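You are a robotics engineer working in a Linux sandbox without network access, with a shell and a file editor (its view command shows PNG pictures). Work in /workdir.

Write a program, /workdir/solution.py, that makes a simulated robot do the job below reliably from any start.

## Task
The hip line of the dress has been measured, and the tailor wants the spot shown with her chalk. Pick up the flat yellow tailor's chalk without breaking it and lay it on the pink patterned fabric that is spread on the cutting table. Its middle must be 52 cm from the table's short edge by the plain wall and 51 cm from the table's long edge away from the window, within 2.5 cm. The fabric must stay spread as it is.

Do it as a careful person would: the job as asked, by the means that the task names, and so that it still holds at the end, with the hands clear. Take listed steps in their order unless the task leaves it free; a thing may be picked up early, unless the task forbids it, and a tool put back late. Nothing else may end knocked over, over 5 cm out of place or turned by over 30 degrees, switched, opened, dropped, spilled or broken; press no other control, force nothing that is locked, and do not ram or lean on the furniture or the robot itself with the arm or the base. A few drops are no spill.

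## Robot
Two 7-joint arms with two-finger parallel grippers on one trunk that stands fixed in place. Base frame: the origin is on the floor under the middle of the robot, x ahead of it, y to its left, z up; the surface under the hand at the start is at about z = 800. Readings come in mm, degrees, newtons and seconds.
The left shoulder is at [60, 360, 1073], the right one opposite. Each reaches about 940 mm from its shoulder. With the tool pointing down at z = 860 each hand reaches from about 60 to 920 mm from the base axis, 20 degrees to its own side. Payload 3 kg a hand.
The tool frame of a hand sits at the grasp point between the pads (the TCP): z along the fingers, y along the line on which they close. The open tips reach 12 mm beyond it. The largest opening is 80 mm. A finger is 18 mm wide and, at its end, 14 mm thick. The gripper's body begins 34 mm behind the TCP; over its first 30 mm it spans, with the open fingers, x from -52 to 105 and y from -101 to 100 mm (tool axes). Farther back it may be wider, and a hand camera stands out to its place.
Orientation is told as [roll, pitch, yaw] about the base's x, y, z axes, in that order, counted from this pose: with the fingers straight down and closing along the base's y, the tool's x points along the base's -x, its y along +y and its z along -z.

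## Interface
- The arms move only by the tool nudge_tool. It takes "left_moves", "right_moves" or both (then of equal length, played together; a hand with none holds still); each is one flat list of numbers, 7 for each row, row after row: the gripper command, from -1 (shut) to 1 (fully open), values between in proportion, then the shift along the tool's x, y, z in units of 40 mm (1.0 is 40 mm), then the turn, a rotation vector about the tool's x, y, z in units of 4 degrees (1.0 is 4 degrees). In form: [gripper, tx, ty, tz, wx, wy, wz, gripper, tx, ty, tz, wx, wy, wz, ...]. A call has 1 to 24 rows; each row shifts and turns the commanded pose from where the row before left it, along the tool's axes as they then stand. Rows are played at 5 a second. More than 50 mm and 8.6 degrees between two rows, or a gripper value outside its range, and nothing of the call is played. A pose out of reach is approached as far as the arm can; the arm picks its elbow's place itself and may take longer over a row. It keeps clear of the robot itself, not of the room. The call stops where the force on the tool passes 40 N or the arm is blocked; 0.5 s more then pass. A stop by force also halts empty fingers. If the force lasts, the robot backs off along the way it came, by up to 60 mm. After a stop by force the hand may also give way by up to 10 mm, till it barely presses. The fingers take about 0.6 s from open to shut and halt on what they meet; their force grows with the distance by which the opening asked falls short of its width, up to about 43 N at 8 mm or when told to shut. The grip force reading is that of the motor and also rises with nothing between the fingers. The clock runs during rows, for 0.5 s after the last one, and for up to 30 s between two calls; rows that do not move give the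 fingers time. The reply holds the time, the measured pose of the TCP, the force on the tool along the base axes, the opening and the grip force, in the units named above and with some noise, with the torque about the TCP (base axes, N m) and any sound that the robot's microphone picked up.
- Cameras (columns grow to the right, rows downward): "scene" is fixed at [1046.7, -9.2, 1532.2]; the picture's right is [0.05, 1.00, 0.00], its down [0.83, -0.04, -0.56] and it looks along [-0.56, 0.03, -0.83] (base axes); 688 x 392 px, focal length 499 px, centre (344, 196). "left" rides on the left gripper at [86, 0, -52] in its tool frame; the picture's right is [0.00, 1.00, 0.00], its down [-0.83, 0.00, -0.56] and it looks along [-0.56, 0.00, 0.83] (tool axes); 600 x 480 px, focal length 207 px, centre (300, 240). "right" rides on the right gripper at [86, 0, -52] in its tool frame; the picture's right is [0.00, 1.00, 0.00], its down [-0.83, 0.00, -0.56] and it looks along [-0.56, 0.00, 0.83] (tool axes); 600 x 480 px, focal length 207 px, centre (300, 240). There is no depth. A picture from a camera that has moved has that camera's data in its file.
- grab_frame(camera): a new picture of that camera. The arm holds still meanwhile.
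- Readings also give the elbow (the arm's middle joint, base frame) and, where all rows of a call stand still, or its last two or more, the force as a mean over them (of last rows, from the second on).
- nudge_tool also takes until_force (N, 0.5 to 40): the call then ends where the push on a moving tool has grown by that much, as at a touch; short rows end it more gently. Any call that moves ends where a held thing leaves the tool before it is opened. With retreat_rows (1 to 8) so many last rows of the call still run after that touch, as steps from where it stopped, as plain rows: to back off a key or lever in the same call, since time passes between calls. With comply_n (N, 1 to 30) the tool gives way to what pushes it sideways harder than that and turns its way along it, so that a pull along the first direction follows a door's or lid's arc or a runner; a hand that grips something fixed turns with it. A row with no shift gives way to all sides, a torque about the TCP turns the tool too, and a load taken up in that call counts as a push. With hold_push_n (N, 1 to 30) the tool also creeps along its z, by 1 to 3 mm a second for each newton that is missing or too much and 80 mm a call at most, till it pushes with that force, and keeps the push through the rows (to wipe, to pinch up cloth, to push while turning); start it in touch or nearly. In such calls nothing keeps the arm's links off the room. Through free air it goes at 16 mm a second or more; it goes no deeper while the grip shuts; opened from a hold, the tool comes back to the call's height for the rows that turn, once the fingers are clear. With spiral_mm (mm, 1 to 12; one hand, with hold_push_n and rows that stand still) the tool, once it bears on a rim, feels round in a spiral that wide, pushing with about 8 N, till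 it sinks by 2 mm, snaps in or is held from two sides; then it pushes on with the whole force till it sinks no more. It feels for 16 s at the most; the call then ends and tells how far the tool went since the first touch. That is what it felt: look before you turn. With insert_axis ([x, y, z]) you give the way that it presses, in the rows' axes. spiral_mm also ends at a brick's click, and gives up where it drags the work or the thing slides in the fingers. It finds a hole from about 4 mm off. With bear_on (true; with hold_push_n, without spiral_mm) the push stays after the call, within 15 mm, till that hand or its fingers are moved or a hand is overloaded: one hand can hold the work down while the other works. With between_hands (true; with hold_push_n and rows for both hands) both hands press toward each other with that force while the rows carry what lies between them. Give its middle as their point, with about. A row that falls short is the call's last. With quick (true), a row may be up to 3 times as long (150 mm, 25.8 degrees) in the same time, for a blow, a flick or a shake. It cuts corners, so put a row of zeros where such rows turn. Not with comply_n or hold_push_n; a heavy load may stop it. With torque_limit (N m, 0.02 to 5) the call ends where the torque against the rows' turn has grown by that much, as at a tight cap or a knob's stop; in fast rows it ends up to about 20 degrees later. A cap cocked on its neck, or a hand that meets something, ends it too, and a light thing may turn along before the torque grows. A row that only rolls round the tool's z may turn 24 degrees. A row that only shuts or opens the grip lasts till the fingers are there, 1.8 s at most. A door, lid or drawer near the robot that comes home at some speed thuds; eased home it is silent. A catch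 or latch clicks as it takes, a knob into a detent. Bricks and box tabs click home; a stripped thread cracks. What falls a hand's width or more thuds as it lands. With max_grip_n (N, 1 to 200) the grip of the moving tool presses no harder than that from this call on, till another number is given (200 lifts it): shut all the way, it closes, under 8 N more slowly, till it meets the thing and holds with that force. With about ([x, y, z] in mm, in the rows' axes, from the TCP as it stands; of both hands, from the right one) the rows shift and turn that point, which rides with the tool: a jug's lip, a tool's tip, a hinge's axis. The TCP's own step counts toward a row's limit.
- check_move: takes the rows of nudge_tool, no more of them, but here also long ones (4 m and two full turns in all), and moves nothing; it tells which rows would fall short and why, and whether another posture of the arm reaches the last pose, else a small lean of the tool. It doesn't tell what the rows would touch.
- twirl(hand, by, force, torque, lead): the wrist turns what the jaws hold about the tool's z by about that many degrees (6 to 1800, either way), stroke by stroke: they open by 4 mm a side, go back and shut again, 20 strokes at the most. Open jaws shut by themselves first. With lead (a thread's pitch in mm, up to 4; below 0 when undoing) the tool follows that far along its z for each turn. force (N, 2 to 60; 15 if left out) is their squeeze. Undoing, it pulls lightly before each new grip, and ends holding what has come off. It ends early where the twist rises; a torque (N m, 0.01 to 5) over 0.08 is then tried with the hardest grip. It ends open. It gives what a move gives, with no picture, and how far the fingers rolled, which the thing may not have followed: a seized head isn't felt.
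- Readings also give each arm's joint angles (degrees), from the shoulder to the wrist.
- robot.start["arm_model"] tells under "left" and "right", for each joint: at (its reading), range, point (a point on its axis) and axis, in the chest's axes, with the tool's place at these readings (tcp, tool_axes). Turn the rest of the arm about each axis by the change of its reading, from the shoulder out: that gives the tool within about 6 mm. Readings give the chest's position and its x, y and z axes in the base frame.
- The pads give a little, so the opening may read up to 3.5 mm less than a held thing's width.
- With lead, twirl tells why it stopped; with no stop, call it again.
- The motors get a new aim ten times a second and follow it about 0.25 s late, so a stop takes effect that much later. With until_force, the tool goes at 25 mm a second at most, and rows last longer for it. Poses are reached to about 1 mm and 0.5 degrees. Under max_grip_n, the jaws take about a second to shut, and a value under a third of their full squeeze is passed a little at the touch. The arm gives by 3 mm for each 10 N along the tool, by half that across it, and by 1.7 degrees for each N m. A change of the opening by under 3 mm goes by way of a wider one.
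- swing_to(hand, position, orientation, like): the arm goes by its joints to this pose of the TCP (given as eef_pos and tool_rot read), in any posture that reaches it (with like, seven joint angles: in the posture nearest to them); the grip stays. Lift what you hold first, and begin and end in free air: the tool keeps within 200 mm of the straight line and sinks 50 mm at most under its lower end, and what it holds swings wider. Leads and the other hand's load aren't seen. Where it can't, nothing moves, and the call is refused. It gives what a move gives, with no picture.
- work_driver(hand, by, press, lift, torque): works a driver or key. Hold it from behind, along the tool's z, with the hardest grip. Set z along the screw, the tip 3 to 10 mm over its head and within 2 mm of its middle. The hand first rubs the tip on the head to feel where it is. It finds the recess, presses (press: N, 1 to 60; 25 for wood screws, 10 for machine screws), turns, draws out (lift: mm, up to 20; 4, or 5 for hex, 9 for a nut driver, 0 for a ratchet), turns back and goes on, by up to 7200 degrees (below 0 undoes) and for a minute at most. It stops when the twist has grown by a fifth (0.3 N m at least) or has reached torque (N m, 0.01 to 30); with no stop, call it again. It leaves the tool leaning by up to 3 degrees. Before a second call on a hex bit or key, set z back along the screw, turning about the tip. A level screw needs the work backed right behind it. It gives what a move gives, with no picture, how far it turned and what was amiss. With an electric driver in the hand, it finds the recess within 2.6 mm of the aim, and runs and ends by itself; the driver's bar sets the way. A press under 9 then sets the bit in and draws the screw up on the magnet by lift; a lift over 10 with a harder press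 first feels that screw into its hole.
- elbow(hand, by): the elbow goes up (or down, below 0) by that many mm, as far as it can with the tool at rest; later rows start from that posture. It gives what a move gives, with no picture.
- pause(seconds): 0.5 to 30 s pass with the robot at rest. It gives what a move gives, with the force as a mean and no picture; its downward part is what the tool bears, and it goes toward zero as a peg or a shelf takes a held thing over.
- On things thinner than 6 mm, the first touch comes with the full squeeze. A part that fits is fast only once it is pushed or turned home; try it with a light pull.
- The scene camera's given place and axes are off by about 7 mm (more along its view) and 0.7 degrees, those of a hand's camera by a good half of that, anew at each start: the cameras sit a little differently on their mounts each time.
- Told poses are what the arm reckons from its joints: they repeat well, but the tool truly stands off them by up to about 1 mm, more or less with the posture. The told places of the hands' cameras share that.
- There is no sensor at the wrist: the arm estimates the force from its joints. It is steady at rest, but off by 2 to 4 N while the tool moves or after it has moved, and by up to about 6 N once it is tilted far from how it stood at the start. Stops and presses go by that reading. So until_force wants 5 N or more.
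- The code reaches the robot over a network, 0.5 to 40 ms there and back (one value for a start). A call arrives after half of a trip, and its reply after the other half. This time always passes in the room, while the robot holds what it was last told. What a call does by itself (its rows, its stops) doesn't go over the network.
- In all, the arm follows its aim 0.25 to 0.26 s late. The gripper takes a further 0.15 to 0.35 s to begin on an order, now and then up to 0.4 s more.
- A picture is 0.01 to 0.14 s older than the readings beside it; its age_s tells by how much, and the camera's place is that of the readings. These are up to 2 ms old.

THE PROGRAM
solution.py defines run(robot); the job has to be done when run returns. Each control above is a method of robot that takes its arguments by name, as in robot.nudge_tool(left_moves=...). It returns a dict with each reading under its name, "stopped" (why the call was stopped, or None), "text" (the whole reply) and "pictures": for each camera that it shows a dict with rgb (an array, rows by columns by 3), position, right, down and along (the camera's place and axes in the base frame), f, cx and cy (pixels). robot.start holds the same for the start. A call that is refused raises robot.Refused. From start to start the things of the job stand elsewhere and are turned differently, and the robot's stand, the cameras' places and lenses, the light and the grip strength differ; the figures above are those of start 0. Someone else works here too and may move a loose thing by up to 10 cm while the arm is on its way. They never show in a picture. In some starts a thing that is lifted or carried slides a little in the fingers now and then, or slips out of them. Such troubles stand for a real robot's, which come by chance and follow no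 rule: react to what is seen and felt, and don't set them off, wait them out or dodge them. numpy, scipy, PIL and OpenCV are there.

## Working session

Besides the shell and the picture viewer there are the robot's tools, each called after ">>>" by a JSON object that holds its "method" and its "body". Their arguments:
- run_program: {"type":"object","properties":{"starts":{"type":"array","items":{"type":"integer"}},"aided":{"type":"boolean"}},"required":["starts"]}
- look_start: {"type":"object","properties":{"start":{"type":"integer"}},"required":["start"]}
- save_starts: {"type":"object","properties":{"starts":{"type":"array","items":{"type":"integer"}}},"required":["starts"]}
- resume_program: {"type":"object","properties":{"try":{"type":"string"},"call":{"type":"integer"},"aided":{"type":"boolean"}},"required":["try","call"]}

Start 0 reads:
t: 0.0
left_eef_pos: [628.1, 266.4, 1014.2]
left_tool_rot: [-0.1, -0.1, 0.0]
left_wrist_force: [0.0, 0.0, 0.0]
left_ft_torque: [0.0, 0.0, 0.0]
left_width: 80.1
left_grip_force: 0.0
left_joint angles: [5.3, 8.1, 4.1, 117.1, -0.6, 54.8, 9.8]
left_elbow: [185.1, 341.9, 1373.8]
right_eef_pos: [585.3, -251.5, 991.4]
right_tool_rot: [0.0, 0.0, 0.0]
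right_wrist_force: [0.0, 0.0, 0.0]
right_ft_torque: [0.0, 0.0, 0.0]
right_width: 80.1
right_grip_force: 0.1
right_joint angles: [6.3, 3.6, 5.4, 126.6, -0.4, 49.8, 11.9]
right_elbow: [159.9, -341.0, 1383.0]
chest position: [0.1, 0.0, 1073.0]
chest axes: [[1.0, 0.0, 0.0], [0.0, 1.0, 0.0], [0.0, 0.0, 1.0]]
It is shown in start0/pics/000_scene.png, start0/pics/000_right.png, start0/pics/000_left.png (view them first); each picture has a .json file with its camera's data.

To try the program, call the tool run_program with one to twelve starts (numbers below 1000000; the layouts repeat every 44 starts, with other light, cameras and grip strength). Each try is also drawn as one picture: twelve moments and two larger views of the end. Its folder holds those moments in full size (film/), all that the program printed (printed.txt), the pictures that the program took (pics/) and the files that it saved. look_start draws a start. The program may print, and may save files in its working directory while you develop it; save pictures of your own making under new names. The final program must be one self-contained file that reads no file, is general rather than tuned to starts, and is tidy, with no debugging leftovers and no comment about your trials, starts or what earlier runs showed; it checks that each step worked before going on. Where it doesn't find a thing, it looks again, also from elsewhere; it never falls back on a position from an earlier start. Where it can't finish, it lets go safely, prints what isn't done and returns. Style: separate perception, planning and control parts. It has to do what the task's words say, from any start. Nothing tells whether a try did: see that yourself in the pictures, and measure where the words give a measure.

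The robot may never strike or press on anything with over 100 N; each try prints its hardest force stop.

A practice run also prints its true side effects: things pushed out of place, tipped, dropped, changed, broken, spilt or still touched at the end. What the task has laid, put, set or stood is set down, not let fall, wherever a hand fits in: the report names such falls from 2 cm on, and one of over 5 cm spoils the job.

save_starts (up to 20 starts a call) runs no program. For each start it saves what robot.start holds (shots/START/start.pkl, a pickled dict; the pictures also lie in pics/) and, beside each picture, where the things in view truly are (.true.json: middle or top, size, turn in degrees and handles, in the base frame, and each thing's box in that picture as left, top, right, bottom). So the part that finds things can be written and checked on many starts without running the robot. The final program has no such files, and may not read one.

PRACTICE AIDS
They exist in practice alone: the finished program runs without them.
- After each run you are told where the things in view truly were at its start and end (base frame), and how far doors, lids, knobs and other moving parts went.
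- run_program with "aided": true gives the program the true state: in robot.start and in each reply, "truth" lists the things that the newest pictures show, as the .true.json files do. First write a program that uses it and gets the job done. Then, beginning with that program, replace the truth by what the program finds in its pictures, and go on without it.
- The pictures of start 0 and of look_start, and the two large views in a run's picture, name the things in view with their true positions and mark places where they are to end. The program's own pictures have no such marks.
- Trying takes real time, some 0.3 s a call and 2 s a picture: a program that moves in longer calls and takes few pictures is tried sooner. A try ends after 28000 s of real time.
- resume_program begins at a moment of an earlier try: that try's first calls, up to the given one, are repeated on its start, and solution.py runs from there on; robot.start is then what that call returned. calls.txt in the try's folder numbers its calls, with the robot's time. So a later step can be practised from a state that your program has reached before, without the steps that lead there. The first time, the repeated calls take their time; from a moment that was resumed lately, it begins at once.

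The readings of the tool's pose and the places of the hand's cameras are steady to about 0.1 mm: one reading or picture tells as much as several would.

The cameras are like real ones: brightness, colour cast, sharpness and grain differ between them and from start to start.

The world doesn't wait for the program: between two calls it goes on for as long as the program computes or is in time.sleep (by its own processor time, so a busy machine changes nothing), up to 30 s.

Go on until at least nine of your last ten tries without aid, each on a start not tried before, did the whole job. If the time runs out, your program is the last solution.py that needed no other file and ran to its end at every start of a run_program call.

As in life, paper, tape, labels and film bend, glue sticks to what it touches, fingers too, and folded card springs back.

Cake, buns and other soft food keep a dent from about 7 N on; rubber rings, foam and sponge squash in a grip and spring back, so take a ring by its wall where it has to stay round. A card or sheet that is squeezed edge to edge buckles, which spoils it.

```bash
cd /workdir; ls -laR . | head -50; for f in start0/pics/*.json; do echo $f; cat $f; echo; done; nproc; python3 -c "import cv2,scipy,numpy;print(cv2.__version__,scipy.__version__,numpy.__version__)"
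```

```text
.:
total 16
drwxr-xr-x  4 agent agent 4096 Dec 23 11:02 .
drwxr-xr-x 22 root  root  4096 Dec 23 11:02 ..
drwxr-xr-x  2 agent agent 4096 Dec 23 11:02 pics
drwxr-xr-x  3 agent agent 4096 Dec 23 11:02 start0

./pics:
total 8
drwxr-xr-x 2 agent agent 4096 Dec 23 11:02 .
drwxr-xr-x 4 agent agent 4096 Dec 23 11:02 ..

./start0:
total 12
drwxr-xr-x 3 agent agent 4096 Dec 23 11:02 .
drwxr-xr-x 4 agent agent 4096 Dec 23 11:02 ..
drwxr-xr-x 2 agent agent 4096 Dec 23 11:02 pics

./start0/pics:
total 1036
drwxr-xr-x 2 agent agent   4096 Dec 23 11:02 .
drwxr-xr-x 3 agent agent   4096 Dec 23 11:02 ..
-rw-r--r-- 1 agent agent    193 Jan  1  1970 000_left.json
-rw-r--r-- 1 agent agent 332211 Jan  1  1970 000_left.png
-rw-r--r-- 1 agent agent    194 Jan  1  1970 000_right.json
-rw-r--r-- 1 agent agent 322486 Jan  1  1970 000_right.png
-rw-r--r-- 1 agent agent    193 Jan  1  1970 000_scene.json
-rw-r--r-- 1 agent agent 379202 Jan  1  1970 000_scene.png
start0/pics/000_left.json
{"position": [542.9, 265.9, 1065.9], "right": [0.0002, 1.0, -0.0011], "down": [0.8264, 0.0004, 0.5631], "along": [0.5631, -0.001, -0.8264], "f": 206.6, "cx": 300.0, "cy": 240.0, "age_s": 0.031}
start0/pics/000_right.json
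{"position": [499.5, -251.4, 1044.0], "right": [-0.0004, 1.0, 0.0003], "down": [0.8268, 0.0002, 0.5625], "along": [0.5625, 0.0004, -0.8268], "f": 206.6, "cx": 300.0, "cy": 240.0, "age_s": 0.021}
start0/pics/000_scene.json
{"position": [1046.7, -9.2, 1532.2], "right": [0.0502, 0.9987, 0.0], "down": [0.828, -0.0416, -0.5592], "along": [-0.5585, 0.0281, -0.829], "f": 498.8, "cx": 344.0, "cy": 196.0, "age_s": 0.081}
2
4.12.0 1.16.1 2.3.5
```

View /workdir/start0/pics/000_scene.png

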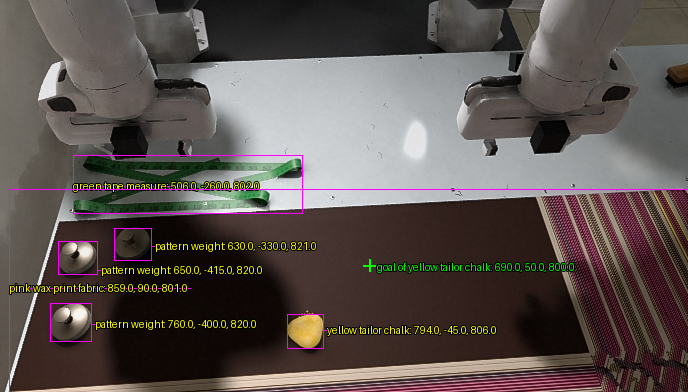

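View /workdir/start0/pics/000_right.png

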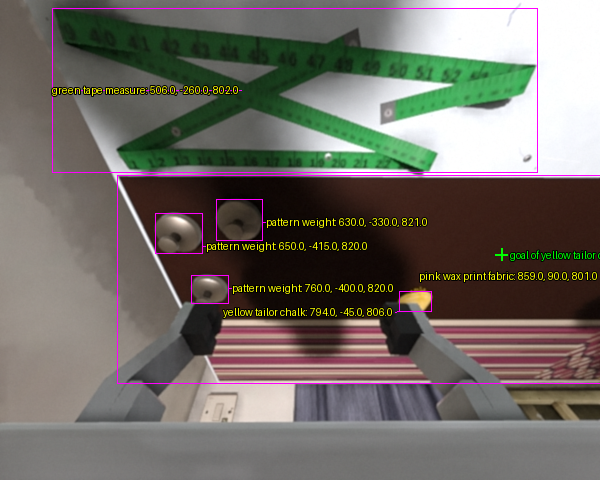

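View /workdir/start0/pics/000_left.png

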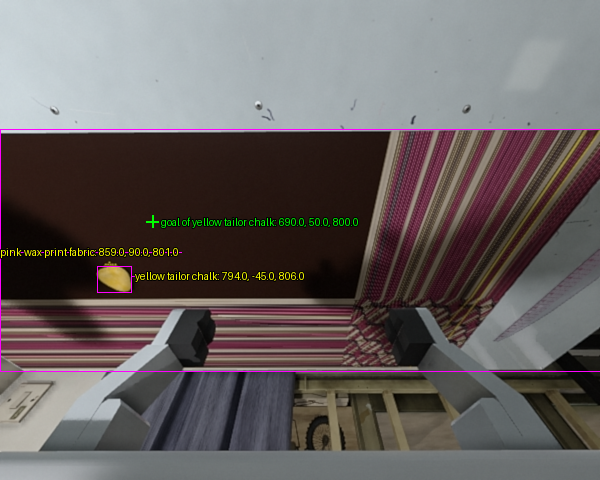

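>>> {"method": "save_starts", "body": {"starts": [0,1,2,3,4,5,6,7,8,9,10,11,12,13,14,15,16,17,18,19]}}

```text
shots/0: start.pkl, pics/000_scene.true.json, pics/000_right.true.json, pics/000_left.true.json
shots/1: start.pkl, pics/000_scene.true.json, pics/000_right.true.json, pics/000_left.true.json
shots/2: start.pkl, pics/000_scene.true.json, pics/000_right.true.json, pics/000_left.true.json
shots/3: start.pkl, pics/000_scene.true.json, pics/000_right.true.json, pics/000_left.true.json
shots/4: start.pkl, pics/000_scene.true.json, pics/000_right.true.json, pics/000_left.true.json
shots/5: start.pkl, pics/000_scene.true.json, pics/000_right.true.json, pics/000_left.true.json
shots/6: start.pkl, pics/000_scene.true.json, pics/000_right.true.json, pics/000_left.true.json
shots/7: start.pkl, pics/000_scene.true.json, pics/000_right.true.json, pics/000_left.true.json
shots/8: start.pkl, pics/000_scene.true.json, pics/000_right.true.json, pics/000_left.true.json
shots/9: start.pkl, pics/000_scene.true.json, pics/000_right.true.json, pics/000_left.true.json
shots/10: start.pkl, pics/000_scene.true.json, pics/000_right.true.json, pics/000_left.true.json
shots/11: start.pkl, pics/000_scene.true.json, pics/000_right.true.json, pics/000_left.true.json
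shots/12: start.pkl, pics/000_scene.true.json, pics/000_right.true.json, pics/000_left.true.json
shots/13: start.pkl, pics/000_scene.true.json, pics/000_right.true.json, pics/000_left.true.json
shots/14: start.pkl, pics/000_scene.true.json, pics/000_right.true.json, pics/000_left.true.json
shots/15: start.pkl, pics/000_scene.true.json, pics/000_right.true.json, pics/000_left.true.json
shots/16: start.pkl, pics/000_scene.true.json, pics/000_right.true.json, pics/000_left.true.json
shots/17: start.pkl, pics/000_scene.true.json, pics/000_right.true.json, pics/000_left.true.json
shots/18: start.pkl, pics/000_scene.true.json, pics/000_right.true.json, pics/000_left.true.json
shots/19: start.pkl, pics/000_scene.true.json, pics/000_right.true.json, pics/000_left.true.json
```

>>> {"method": "look_start", "body": {"start": 1}}

```text
t: 0.0
left_eef_pos: [492.8, 183.6, 1051.9]
left_tool_rot: [0.0, 0.2, 0.0]
left_wrist_force: [0.0, 0.0, 0.0]
left_ft_torque: [0.0, 0.0, 0.0]
left_width: 79.9
left_grip_force: 0.1
left_joint angles: [15.7, -12.4, 6.2, 135.4, 1.7, 57.1, 20.9]
left_elbow: [69.0, 347.9, 1398.8]
right_eef_pos: [481.3, -271.5, 1002.9]
right_tool_rot: [0.0, -0.1, 0.0]
right_wrist_force: [0.0, 0.0, 0.0]
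right_ft_torque: [0.0, 0.0, 0.0]
right_width: 79.9
right_grip_force: 0.0
right_joint angles: [6.4, -15.0, 5.4, 145.9, 1.9, 48.9, 10.5]
right_elbow: [57.1, -352.0, 1398.8]
chest position: [0.0, 0.0, 1072.9]
chest axes: [[1.0, -0.0002, 0.0], [0.0002, 1.0, 0.0], [0.0, 0.0, 1.0]]
pictures: runs/002_start1/pics/000_scene.png, runs/002_start1/pics/000_right.png, runs/002_start1/pics/000_left.png
```

>>> {"method": "look_start", "body": {"start": 2}}

```text
t: 0.0
left_eef_pos: [614.0, 245.8, 1058.2]
left_tool_rot: [0.1, 0.0, -0.2]
left_wrist_force: [0.0, 0.0, 0.0]
left_ft_torque: [0.0, 0.0, 0.0]
left_width: 80.0
left_grip_force: 0.0
left_joint angles: [7.1, 3.8, 4.6, 115.8, -0.4, 60.4, 11.8]
left_elbow: [161.0, 341.0, 1383.0]
right_eef_pos: [581.0, -311.8, 1007.4]
right_tool_rot: [0.0, 0.0, -0.1]
right_wrist_force: [0.0, 0.0, 0.0]
right_ft_torque: [0.0, 0.0, 0.0]
right_width: 80.0
right_grip_force: 0.1
right_joint angles: [4.7, 0.2, 0.6, 128.3, 0.0, 51.5, 5.3]
right_elbow: [143.0, -352.0, 1388.9]
chest position: [0.0, 0.2, 1073.3]
chest axes: [[1.0, -0.0002, 0.0], [0.0002, 1.0, 0.0], [0.0, 0.0, 1.0]]
pictures: runs/003_start2/pics/000_scene.png, runs/003_start2/pics/000_right.png, runs/003_start2/pics/000_left.png
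```

```bash
cd /workdir; ls shots/0 shots/0/pics; cat shots/0/pics/000_scene.true.json; echo; cat shots/1/pics/000_scene.true.json; python3 -c "
import pickle
d=pickle.load(open('shots/0/start.pkl','rb'))
for k,v in d.items():
    if k!='pictures': print(k,repr(v))
print({k:(v if k!='rgb' else v.shape) for k,v in d['pictures']['scene'].items()})
"
cat > mont.py <<'E'
import sys,cv2,numpy as np
def mont(ims,cols,out,scale=1):
    h=max(i.shape[0] for i in ims);w=max(i.shape[1] for i in ims)
    rows=(len(ims)+cols-1)//cols
    M=np.zeros((rows*h,cols*w,3),np.uint8)
    for k,i in enumerate(ims):
        M[k//cols*h:k//cols*h+i.shape[0],k%cols*w:k%cols*w+i.shape[1]]=i
    if scale!=1: M=cv2.resize(M,None,fx=scale,fy=scale,interpolation=cv2.INTER_AREA)
    cv2.imwrite(out,M)
if __name__=='__main__':
    out,cols,scale=sys.argv[1],int(sys.argv[2]),float(sys.argv[3])
    ims=[]
    for f in sys.argv[4:]:
        i=cv2.imread(f); cv2.putText(i,f[-45:],(5,15),0,0.5,(0,255,255),1); ims.append(i)
    mont(ims,cols,out,scale)
E
python3 mont.py pics/m1.png 3 0.9 shots/{0..11}/pics/000_scene.png; python3 mont.py pics/m2.png 3 0.9 shots/{12..19}/pics/000_scene.png
```

```text
shots/0:
pics
start.pkl

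shots/0/pics:
000_left.json
000_left.png
000_left.true.json
000_right.json
000_right.png
000_right.true.json
000_scene.json
000_scene.png
000_scene.true.json
{"time_s": 0.0, "things": [{"name": "yellow tailor chalk", "centre": [794.0, -45.0, 806.0], "size": [53.0, 55.0, 8.0], "yaw": 137.0, "tilt": 6, "foot_top_z": [798.0, 814.0], "box": [287, 314, 323, 348]}, {"name": "cutting table", "top": [785.0, 218.0, 800.0], "size": [1360.0, 690.0], "yaw": -90.0}, {"name": "pattern weight", "centre": [630.0, -330.0, 821.0], "size": [56.0, 56.0, 39.0], "yaw": -90.0, "tilt": 0, "foot_top_z": [801.0, 840.0], "box": [114, 228, 151, 260]}, {"name": "green tape measure", "centre": [506.0, -260.0, 802.0], "corners": [[562.0, -440.0, 810.0], [566.0, -108.0, 809.0], [474.0, -49.0, 814.0], [444.0, -443.0, 810.0]], "top_z": 820.0, "own_corners": [[467.0, -197.0, 800.0], [521.0, -168.0, 800.0], [503.0, -173.0, 800.0], [449.0, -203.0, 800.0]], "lies_open": 0.97, "box": [73, 155, 302, 213]}, {"name": "pattern weight", "centre": [650.0, -415.0, 820.0], "size": [56.0, 56.0, 39.0], "yaw": -90.0, "tilt": 0, "foot_top_z": [801.0, 840.0], "box": [58, 241, 97, 274]}, {"name": "pattern weight", "centre": [760.0, -400.0, 820.0], "size": [56.0, 56.0, 39.0], "yaw": -90.0, "tilt": 0, "foot_top_z": [801.0, 840.0], "box": [50, 303, 91, 341]}, {"name": "pink wax print fabric", "centre": [859.0, 90.0, 801.0], "corners": [[1137.0, -466.0, 800.0], [1137.0, 647.0, 800.0], [574.0, 647.0, 800.0], [574.0, -466.0, 800.0]], "top_z": 803.0, "own_corners": [[1137.0, -466.0, 800.0], [1137.0, 647.0, 800.0], [1135.0, 647.0, 801.0], [1135.0, -466.0, 801.0]], "lies_open": 0.5, "box": [9, 189, 688, 392]}]}
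{"time_s": 0.0, "things": [{"name": "yellow tailor chalk", "centre": [733.0, -159.0, 805.0], "size": [53.0, 55.0, 8.0], "yaw": -107.0, "tilt": 0, "foot_top_z": [801.0, 809.0], "box": [201, 239, 237, 262]}, {"name": "cutting table", "top": [835.0, 218.0, 800.0], "size": [1360.0, 690.0], "yaw": -90.0}, {"name": "green tape measure", "centre": [556.0, -260.0, 802.0], "corners": [[612.0, -441.0, 810.0], [616.0, -109.0, 809.0], [524.0, -49.0, 814.0], [494.0, -443.0, 810.0]], "top_z": 820.0, "own_corners": [[517.0, -197.0, 800.0], [571.0, -169.0, 800.0], [553.0, -173.0, 800.0], [499.0, -204.0, 800.0]], "lies_open": 0.97, "box": [247, 138, 371, 260]}, {"name": "pattern weight", "centre": [680.0, -330.0, 821.0], "size": [56.0, 56.0, 39.0], "yaw": -90.0, "tilt": 0, "foot_top_z": [801.0, 840.0], "box": [211, 170, 243, 197]}, {"name": "pattern weight", "centre": [700.0, -415.0, 820.0], "size": [56.0, 56.0, 39.0], "yaw": -90.0, "tilt": 0, "foot_top_z": [801.0, 840.0], "box": [191, 151, 221, 177]}, {"name": "pattern weight", "centre": [810.0, -400.0, 820.0], "size": [56.0, 56.0, 39.0], "yaw": -90.0, "tilt": 0, "foot_top_z": [801.0, 840.0], "box": [132, 166, 165, 194]}]}stopped None
text 't: 0.0\nleft_eef_pos: [628.1, 266.4, 1014.2]\nleft_tool_rot: [-0.1, -0.1, 0.0]\nleft_wrist_force: [0.0, 0.0, 0.0]\nleft_ft_torque: [0.0, 0.0, 0.0]\nleft_width: 80.1\nleft_grip_force: 0.0\nleft_joint angles: [5.3, 8.1, 4.1, 117.1, -0.6, 54.8, 9.8]\nleft_elbow: [185.1, 341.9, 1373.8]\nright_eef_pos: [585.3, -251.5, 991.4]\nright_tool_rot: [0.0, 0.0, 0.0]\nright_wrist_force: [0.0, 0.0, 0.0]\nright_ft_torque: [0.0, 0.0, 0.0]\nright_width: 80.1\nright_grip_force: 0.1\nright_joint angles: [6.3, 3.6, 5.4, 126.6, -0.4, 49.8, 11.9]\nright_elbow: [159.9, -341.0, 1383.0]\nchest position: [0.1, 0.0, 1073.0]\nchest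 axes: [[1.0, 0.0, 0.0], [0.0, 1.0, 0.0], [0.0, 0.0, 1.0]]'
t 0.0
left_eef_pos [628.1, 266.4, 1014.2]
left_tool_rot [-0.1, -0.1, 0.0]
left_wrist_force [0.0, 0.0, 0.0]
left_ft_torque [0.0, 0.0, 0.0]
left_width 80.1
left_grip_force 0.0
left_joint angles [5.3, 8.1, 4.1, 117.1, -0.6, 54.8, 9.8]
left_elbow [185.1, 341.9, 1373.8]
right_eef_pos [585.3, -251.5, 991.4]
right_tool_rot [0.0, 0.0, 0.0]
right_wrist_force [0.0, 0.0, 0.0]
right_ft_torque [0.0, 0.0, 0.0]
right_width 80.1
right_grip_force 0.1
right_joint angles [6.3, 3.6, 5.4, 126.6, -0.4, 49.8, 11.9]
right_elbow [159.9, -341.0, 1383.0]
chest position [0.1, 0.0, 1073.0]
chest axes [[1.0, 0.0, 0.0], [0.0, 1.0, 0.0], [0.0, 0.0, 1.0]]
arm_model {'left': {'at': [5.35, 8.07, 4.13, 117.05, -0.65, 54.83, 9.81], 'range': [[-164.0, 164.0], [-99.0, 99.0], [-164.0, 164.0], [6.0, 174.0], [-164.0, 164.0], [-33.0, 179.0], [-209.0, 119.0]], 'point': [[60.0, 360.0, 0.0], [60.0, 360.0, 0.0], [104.2, 355.9, 312.9], [184.7, 342.4, 301.3], [541.2, 281.5, 148.0], [541.2, 281.5, 148.0], [628.0, 266.4, 41.1]], 'axis': [[0.0, 0.0, -1.0], [0.0932, 0.9956, 0.0], [-0.1398, 0.0131, -0.9901], [0.164, 0.9864, -0.0101], [-0.8061, 0.1399, 0.575], [0.1704, 0.9854, -0.0009], [-0.0011, 0.0011, 1.0]], 'slides': [False, False, False, False, False, False, False], 'tcp': [628.1, 266.3, -58.9], 'tool_axes': [[-1.0, 0.0, -0.0011], [0.0, 1.0, -0.0011], [0.0011, -0.0011, -1.0]]}, 'right': {'at': [6.35, 3.58, 5.36, 126.63, -0.44, 49.79, 11.94], 'range': [[-164.0, 164.0], [-99.0, 99.0], [-164.0, 164.0], [6.0, 174.0], [-164.0, 164.0], [-33.0, 179.0], [-209.0, 119.0]], 'point': [[60.0, -360.0, 0.0], [60.0, -360.0, 0.0], [79.6, -357.8, 315.4], [160.3, -341.1, 310.2], [499.4, -269.8, 125.4], [499.4, -269.8, 125.4], [585.5, -251.5, 18.4]], 'axis': [[0.0, 0.0, 1.0], [-0.1106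, 0.9939, 0.0], [0.0621, 0.0069, 0.998], [-0.2028, 0.9792, 0.0058], [0.7472, 0.1586, -0.6454], [-0.2076, 0.9782, 0.0], [0.0002, 0.0001, -1.0]], 'slides': [False, False, False, False, False, False, False], 'tcp': [585.5, -251.5, -81.6], 'tool_axes': [[-1.0, -0.0007, -0.0002], [-0.0007, 1.0, 0.0001], [0.0002, 0.0001, -1.0]]}}
{'position': array([1046.7,   -9.2, 1532.2]), 'right': array([0.0502, 0.9987, 0.    ]), 'down': array([ 0.828 , -0.0416, -0.5592]), 'along': array([-0.5585,  0.0281, -0.829 ]), 'f': 498.8, 'cx': 344.0, 'cy': 196.0, 'age_s': 0.081, 'rgb': (392, 688, 3)}
```

View /workdir/pics/m1.png

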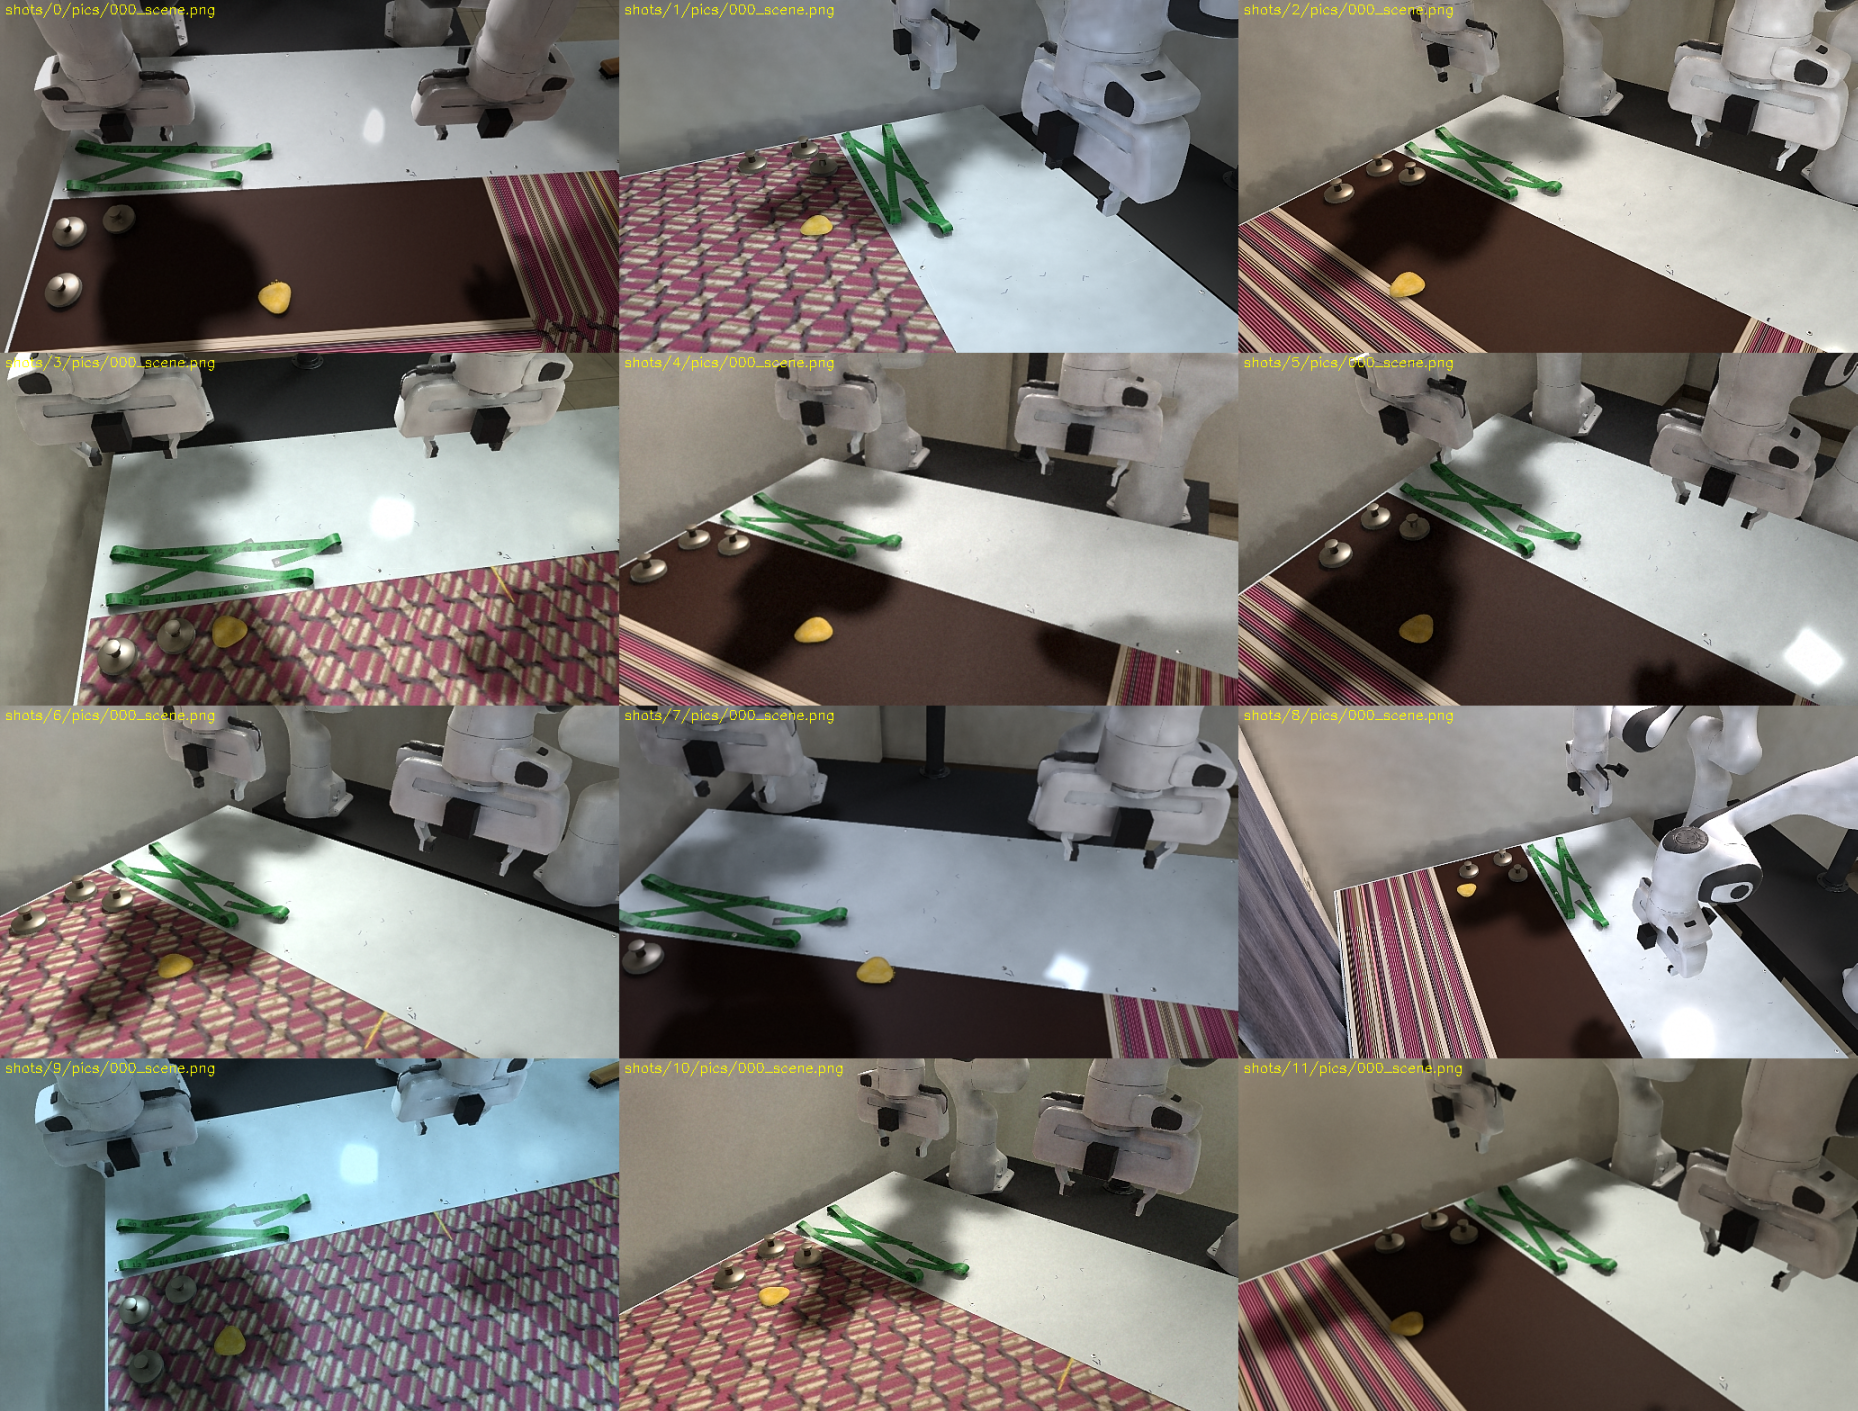

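View /workdir/pics/m2.png

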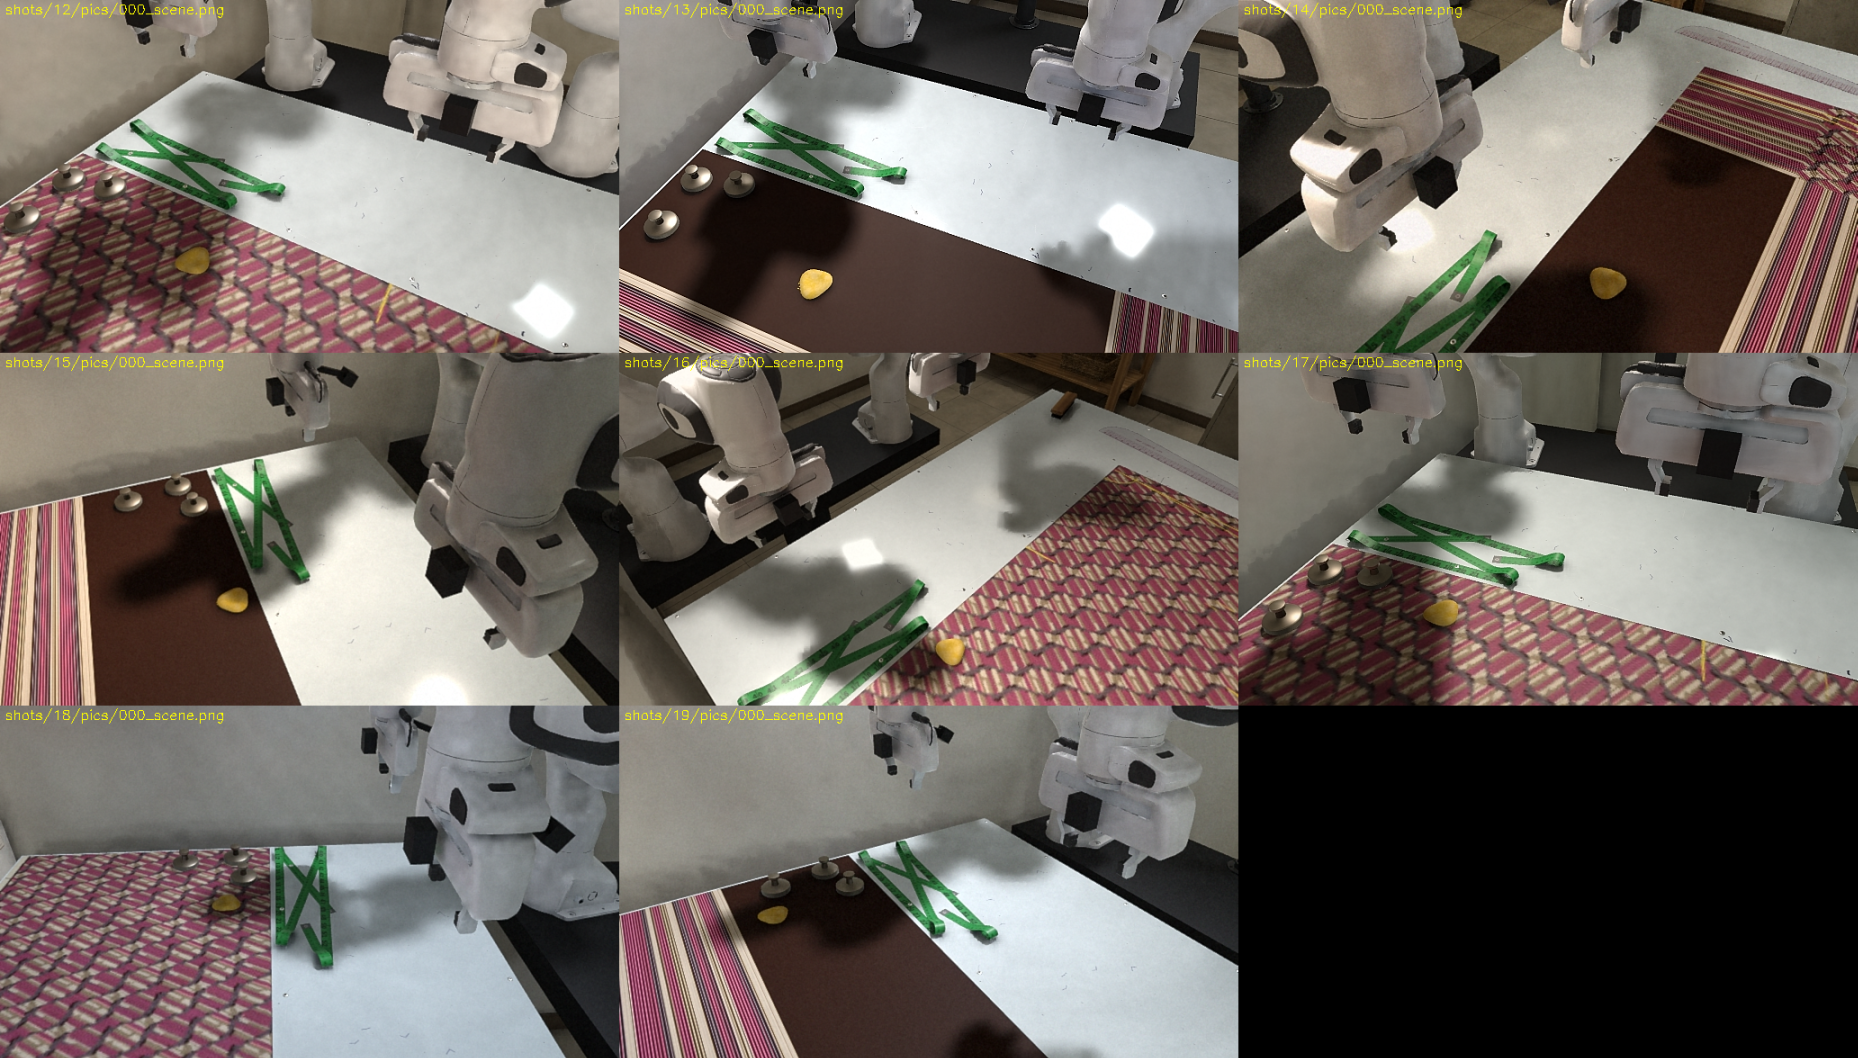

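```bash
cd /workdir; cat > tab.py <<'E'
import json,pickle,glob,os,numpy as np
for s in sorted(int(x) for x in os.listdir('shots')):
    d=pickle.load(open(f'shots/{s}/start.pkl','rb'))
    T={}
    for c in ['scene','left','right']:
        for t in json.load(open(f'shots/{s}/pics/000_{c}.true.json'))['things']:
            T.setdefault(t['name'],{})[str(t.get('centre',t.get('top')))]=t
    ch=list(T['yellow tailor chalk'].values())[0]
    tb=list(T['cutting table'].values())[0]
    print(s,'chalk',ch['centre'],ch['size'],ch['yaw'],ch['tilt'],'table',tb['top'],tb['yaw'],'w',sorted(T['pattern weight'])[0],[k for k in T if k not in('yellow tailor chalk','cutting table','pattern weight','green tape measure','pink wax print fabric')],'R',d['right_eef_pos'],'L',d['left_eef_pos'],'f',d['pictures']['right']['f'],d['pictures']['scene']['f'])
E
python3 tab.py; python3 mont.py pics/m1.png 4 0.8 shots/{0..11}/pics/000_right.png; python3 mont.py pics/m2.png 2 1 runs/00*/pics/000_scene.png
```

```text
0 chalk [794.0, -45.0, 806.0] [53.0, 55.0, 8.0] 137.0 6 table [785.0, 218.0, 800.0] -90.0 w [630.0, -330.0, 821.0] [] R [585.3, -251.5, 991.4] L [628.1, 266.4, 1014.2] f 206.6 498.8
1 chalk [733.0, -159.0, 805.0] [53.0, 55.0, 8.0] -107.0 0 table [835.0, 218.0, 800.0] -90.0 w [680.0, -330.0, 821.0] [] R [481.3, -271.5, 1002.9] L [492.8, 183.6, 1051.9] f 206.6 538.5
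2 chalk [894.0, -139.0, 805.0] [53.0, 55.0, 8.0] -6.0 0 table [835.0, 168.0, 800.0] -90.0 w [680.0, -380.0, 821.0] [] R [581.0, -311.8, 1007.4] L [614.0, 245.8, 1058.2] f 206.6 538.5
3 chalk [680.0, -253.0, 805.0] [53.0, 55.0, 8.0] -153.0 0 table [835.0, 218.0, 800.0] -90.0 w [680.0, -330.0, 821.0] [] R [561.7, -334.2, 1070.9] L [587.3, 100.6, 1049.3] f 206.6 538.5
4 chalk [804.0, -42.0, 805.0] [53.0, 55.0, 8.0] -29.0 0 table [835.0, 218.0, 800.0] -90.0 w [680.0, -330.0, 821.0] [] R [546.0, -175.9, 994.1] L [511.8, 256.7, 1004.7] f 206.6 538.5
5 chalk [792.0, -164.0, 805.0] [53.0, 55.0, 8.0] -169.0 0 table [785.0, 218.0, 800.0] -90.0 w [630.0, -330.0, 821.0] [] R [623.6, -270.5, 1016.3] L [508.8, 172.9, 1016.0] f 206.6 538.5
6 chalk [786.0, -118.0, 805.0] [53.0, 55.0, 8.0] -111.0 0 table [885.0, 218.0, 800.0] -90.0 w [730.0, -330.0, 821.0] [] R [566.0, -210.0, 1008.3] L [588.1, 236.3, 1034.8] f 206.6 538.5
7 chalk [643.0, 32.0, 805.0] [53.0, 55.0, 8.0] 65.0 1 table [835.0, 218.0, 800.0] -90.0 w [680.0, -330.0, 821.0] [] R [582.2, -164.2, 1062.4] L [607.6, 328.5, 1035.3] f 206.6 538.5
8 chalk [886.0, -323.0, 805.0] [53.0, 55.0, 8.0] 82.0 0 table [885.0, 218.0, 800.0] -90.0 w [730.0, -330.0, 821.0] [] R [540.6, -276.5, 1050.3] L [597.9, 198.8, 990.4] f 206.6 538.5
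9 chalk [802.0, -254.0, 805.0] [53.0, 55.0, 8.0] 47.0 0 table [835.0, 218.0, 800.0] -90.0 w [680.0, -330.0, 821.0] [] R [575.8, -327.1, 1044.9] L [601.9, 175.3, 1033.6] f 206.6 496.1
10 chalk [797.0, -347.0, 805.0] [53.0, 55.0, 8.0] -85.0 0 table [835.0, 168.0, 800.0] -90.0 w [680.0, -380.0, 821.0] [] R [475.3, -296.4, 1002.2] L [589.9, 130.4, 1063.5] f 206.6 538.5
11 chalk [839.0, -164.0, 805.0] [53.0, 55.0, 8.0] 94.0 0 table [785.0, 218.0, 800.0] -90.0 w [630.0, -330.0, 821.0] [] R [605.4, -318.6, 1014.4] L [534.9, 207.0, 989.0] f 206.6 538.5
12 chalk [739.0, -137.0, 805.0] [53.0, 55.0, 8.0] 69.0 0 table [835.0, 168.0, 800.0] -90.0 w [680.0, -380.0, 821.0] [] R [555.5, -299.8, 1060.8] L [560.1, 182.7, 1039.9] f 206.6 538.5
13 chalk [853.0, -86.0, 806.0] [53.0, 55.0, 8.0] 126.0 4 table [885.0, 218.0, 800.0] -90.0 w [730.0, -330.0, 821.0] [] R [593.4, -265.1, 1014.6] L [524.2, 243.7, 994.5] f 206.6 538.5
14 chalk [782.0, -22.0, 805.0] [53.0, 55.0, 8.0] 43.0 0 table [885.0, 218.0, 800.0] -90.0 w [730.0, -330.0, 821.0] [] R [619.8, -195.1, 1023.3] L [609.2, 232.9, 1020.9] f 206.6 538.5
15 chalk [715.0, -51.0, 805.0] [53.0, 55.0, 8.0] -135.0 0 table [885.0, 218.0, 800.0] -90.0 w [730.0, -330.0, 821.0] [] R [527.9, -219.9, 1028.6] L [512.5, 261.6, 1060.5] f 206.6 538.5
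16 chalk [784.0, -119.0, 805.0] [53.0, 55.0, 8.0] -35.0 0 table [935.0, 218.0, 800.0] -90.0 w [780.0, -330.0, 821.0] [] R [485.9, -231.5, 1006.1] L [479.8, 188.9, 1089.3] f 206.6 451.8
17 chalk [665.0, -182.0, 805.0] [53.0, 55.0, 8.0] 54.0 0 table [785.0, 218.0, 800.0] -90.0 w [630.0, -330.0, 821.0] [] R [589.9, -288.5, 1060.8] L [639.6, 158.6, 1081.4] f 206.6 538.5
18 chalk [760.0, -294.0, 805.0] [53.0, 55.0, 8.0] -91.0 0 table [885.0, 168.0, 800.0] -90.0 w [730.0, -380.0, 821.0] [] R [451.9, -331.1, 1042.6] L [478.1, 81.7, 1068.1] f 206.6 538.5
19 chalk [890.0, -311.0, 805.0] [53.0, 55.0, 8.0] 91.0 0 table [885.0, 218.0, 800.0] -90.0 w [730.0, -330.0, 821.0] [] R [598.9, -334.8, 1015.1] L [559.2, 104.7, 1040.7] f 206.6 538.5
```

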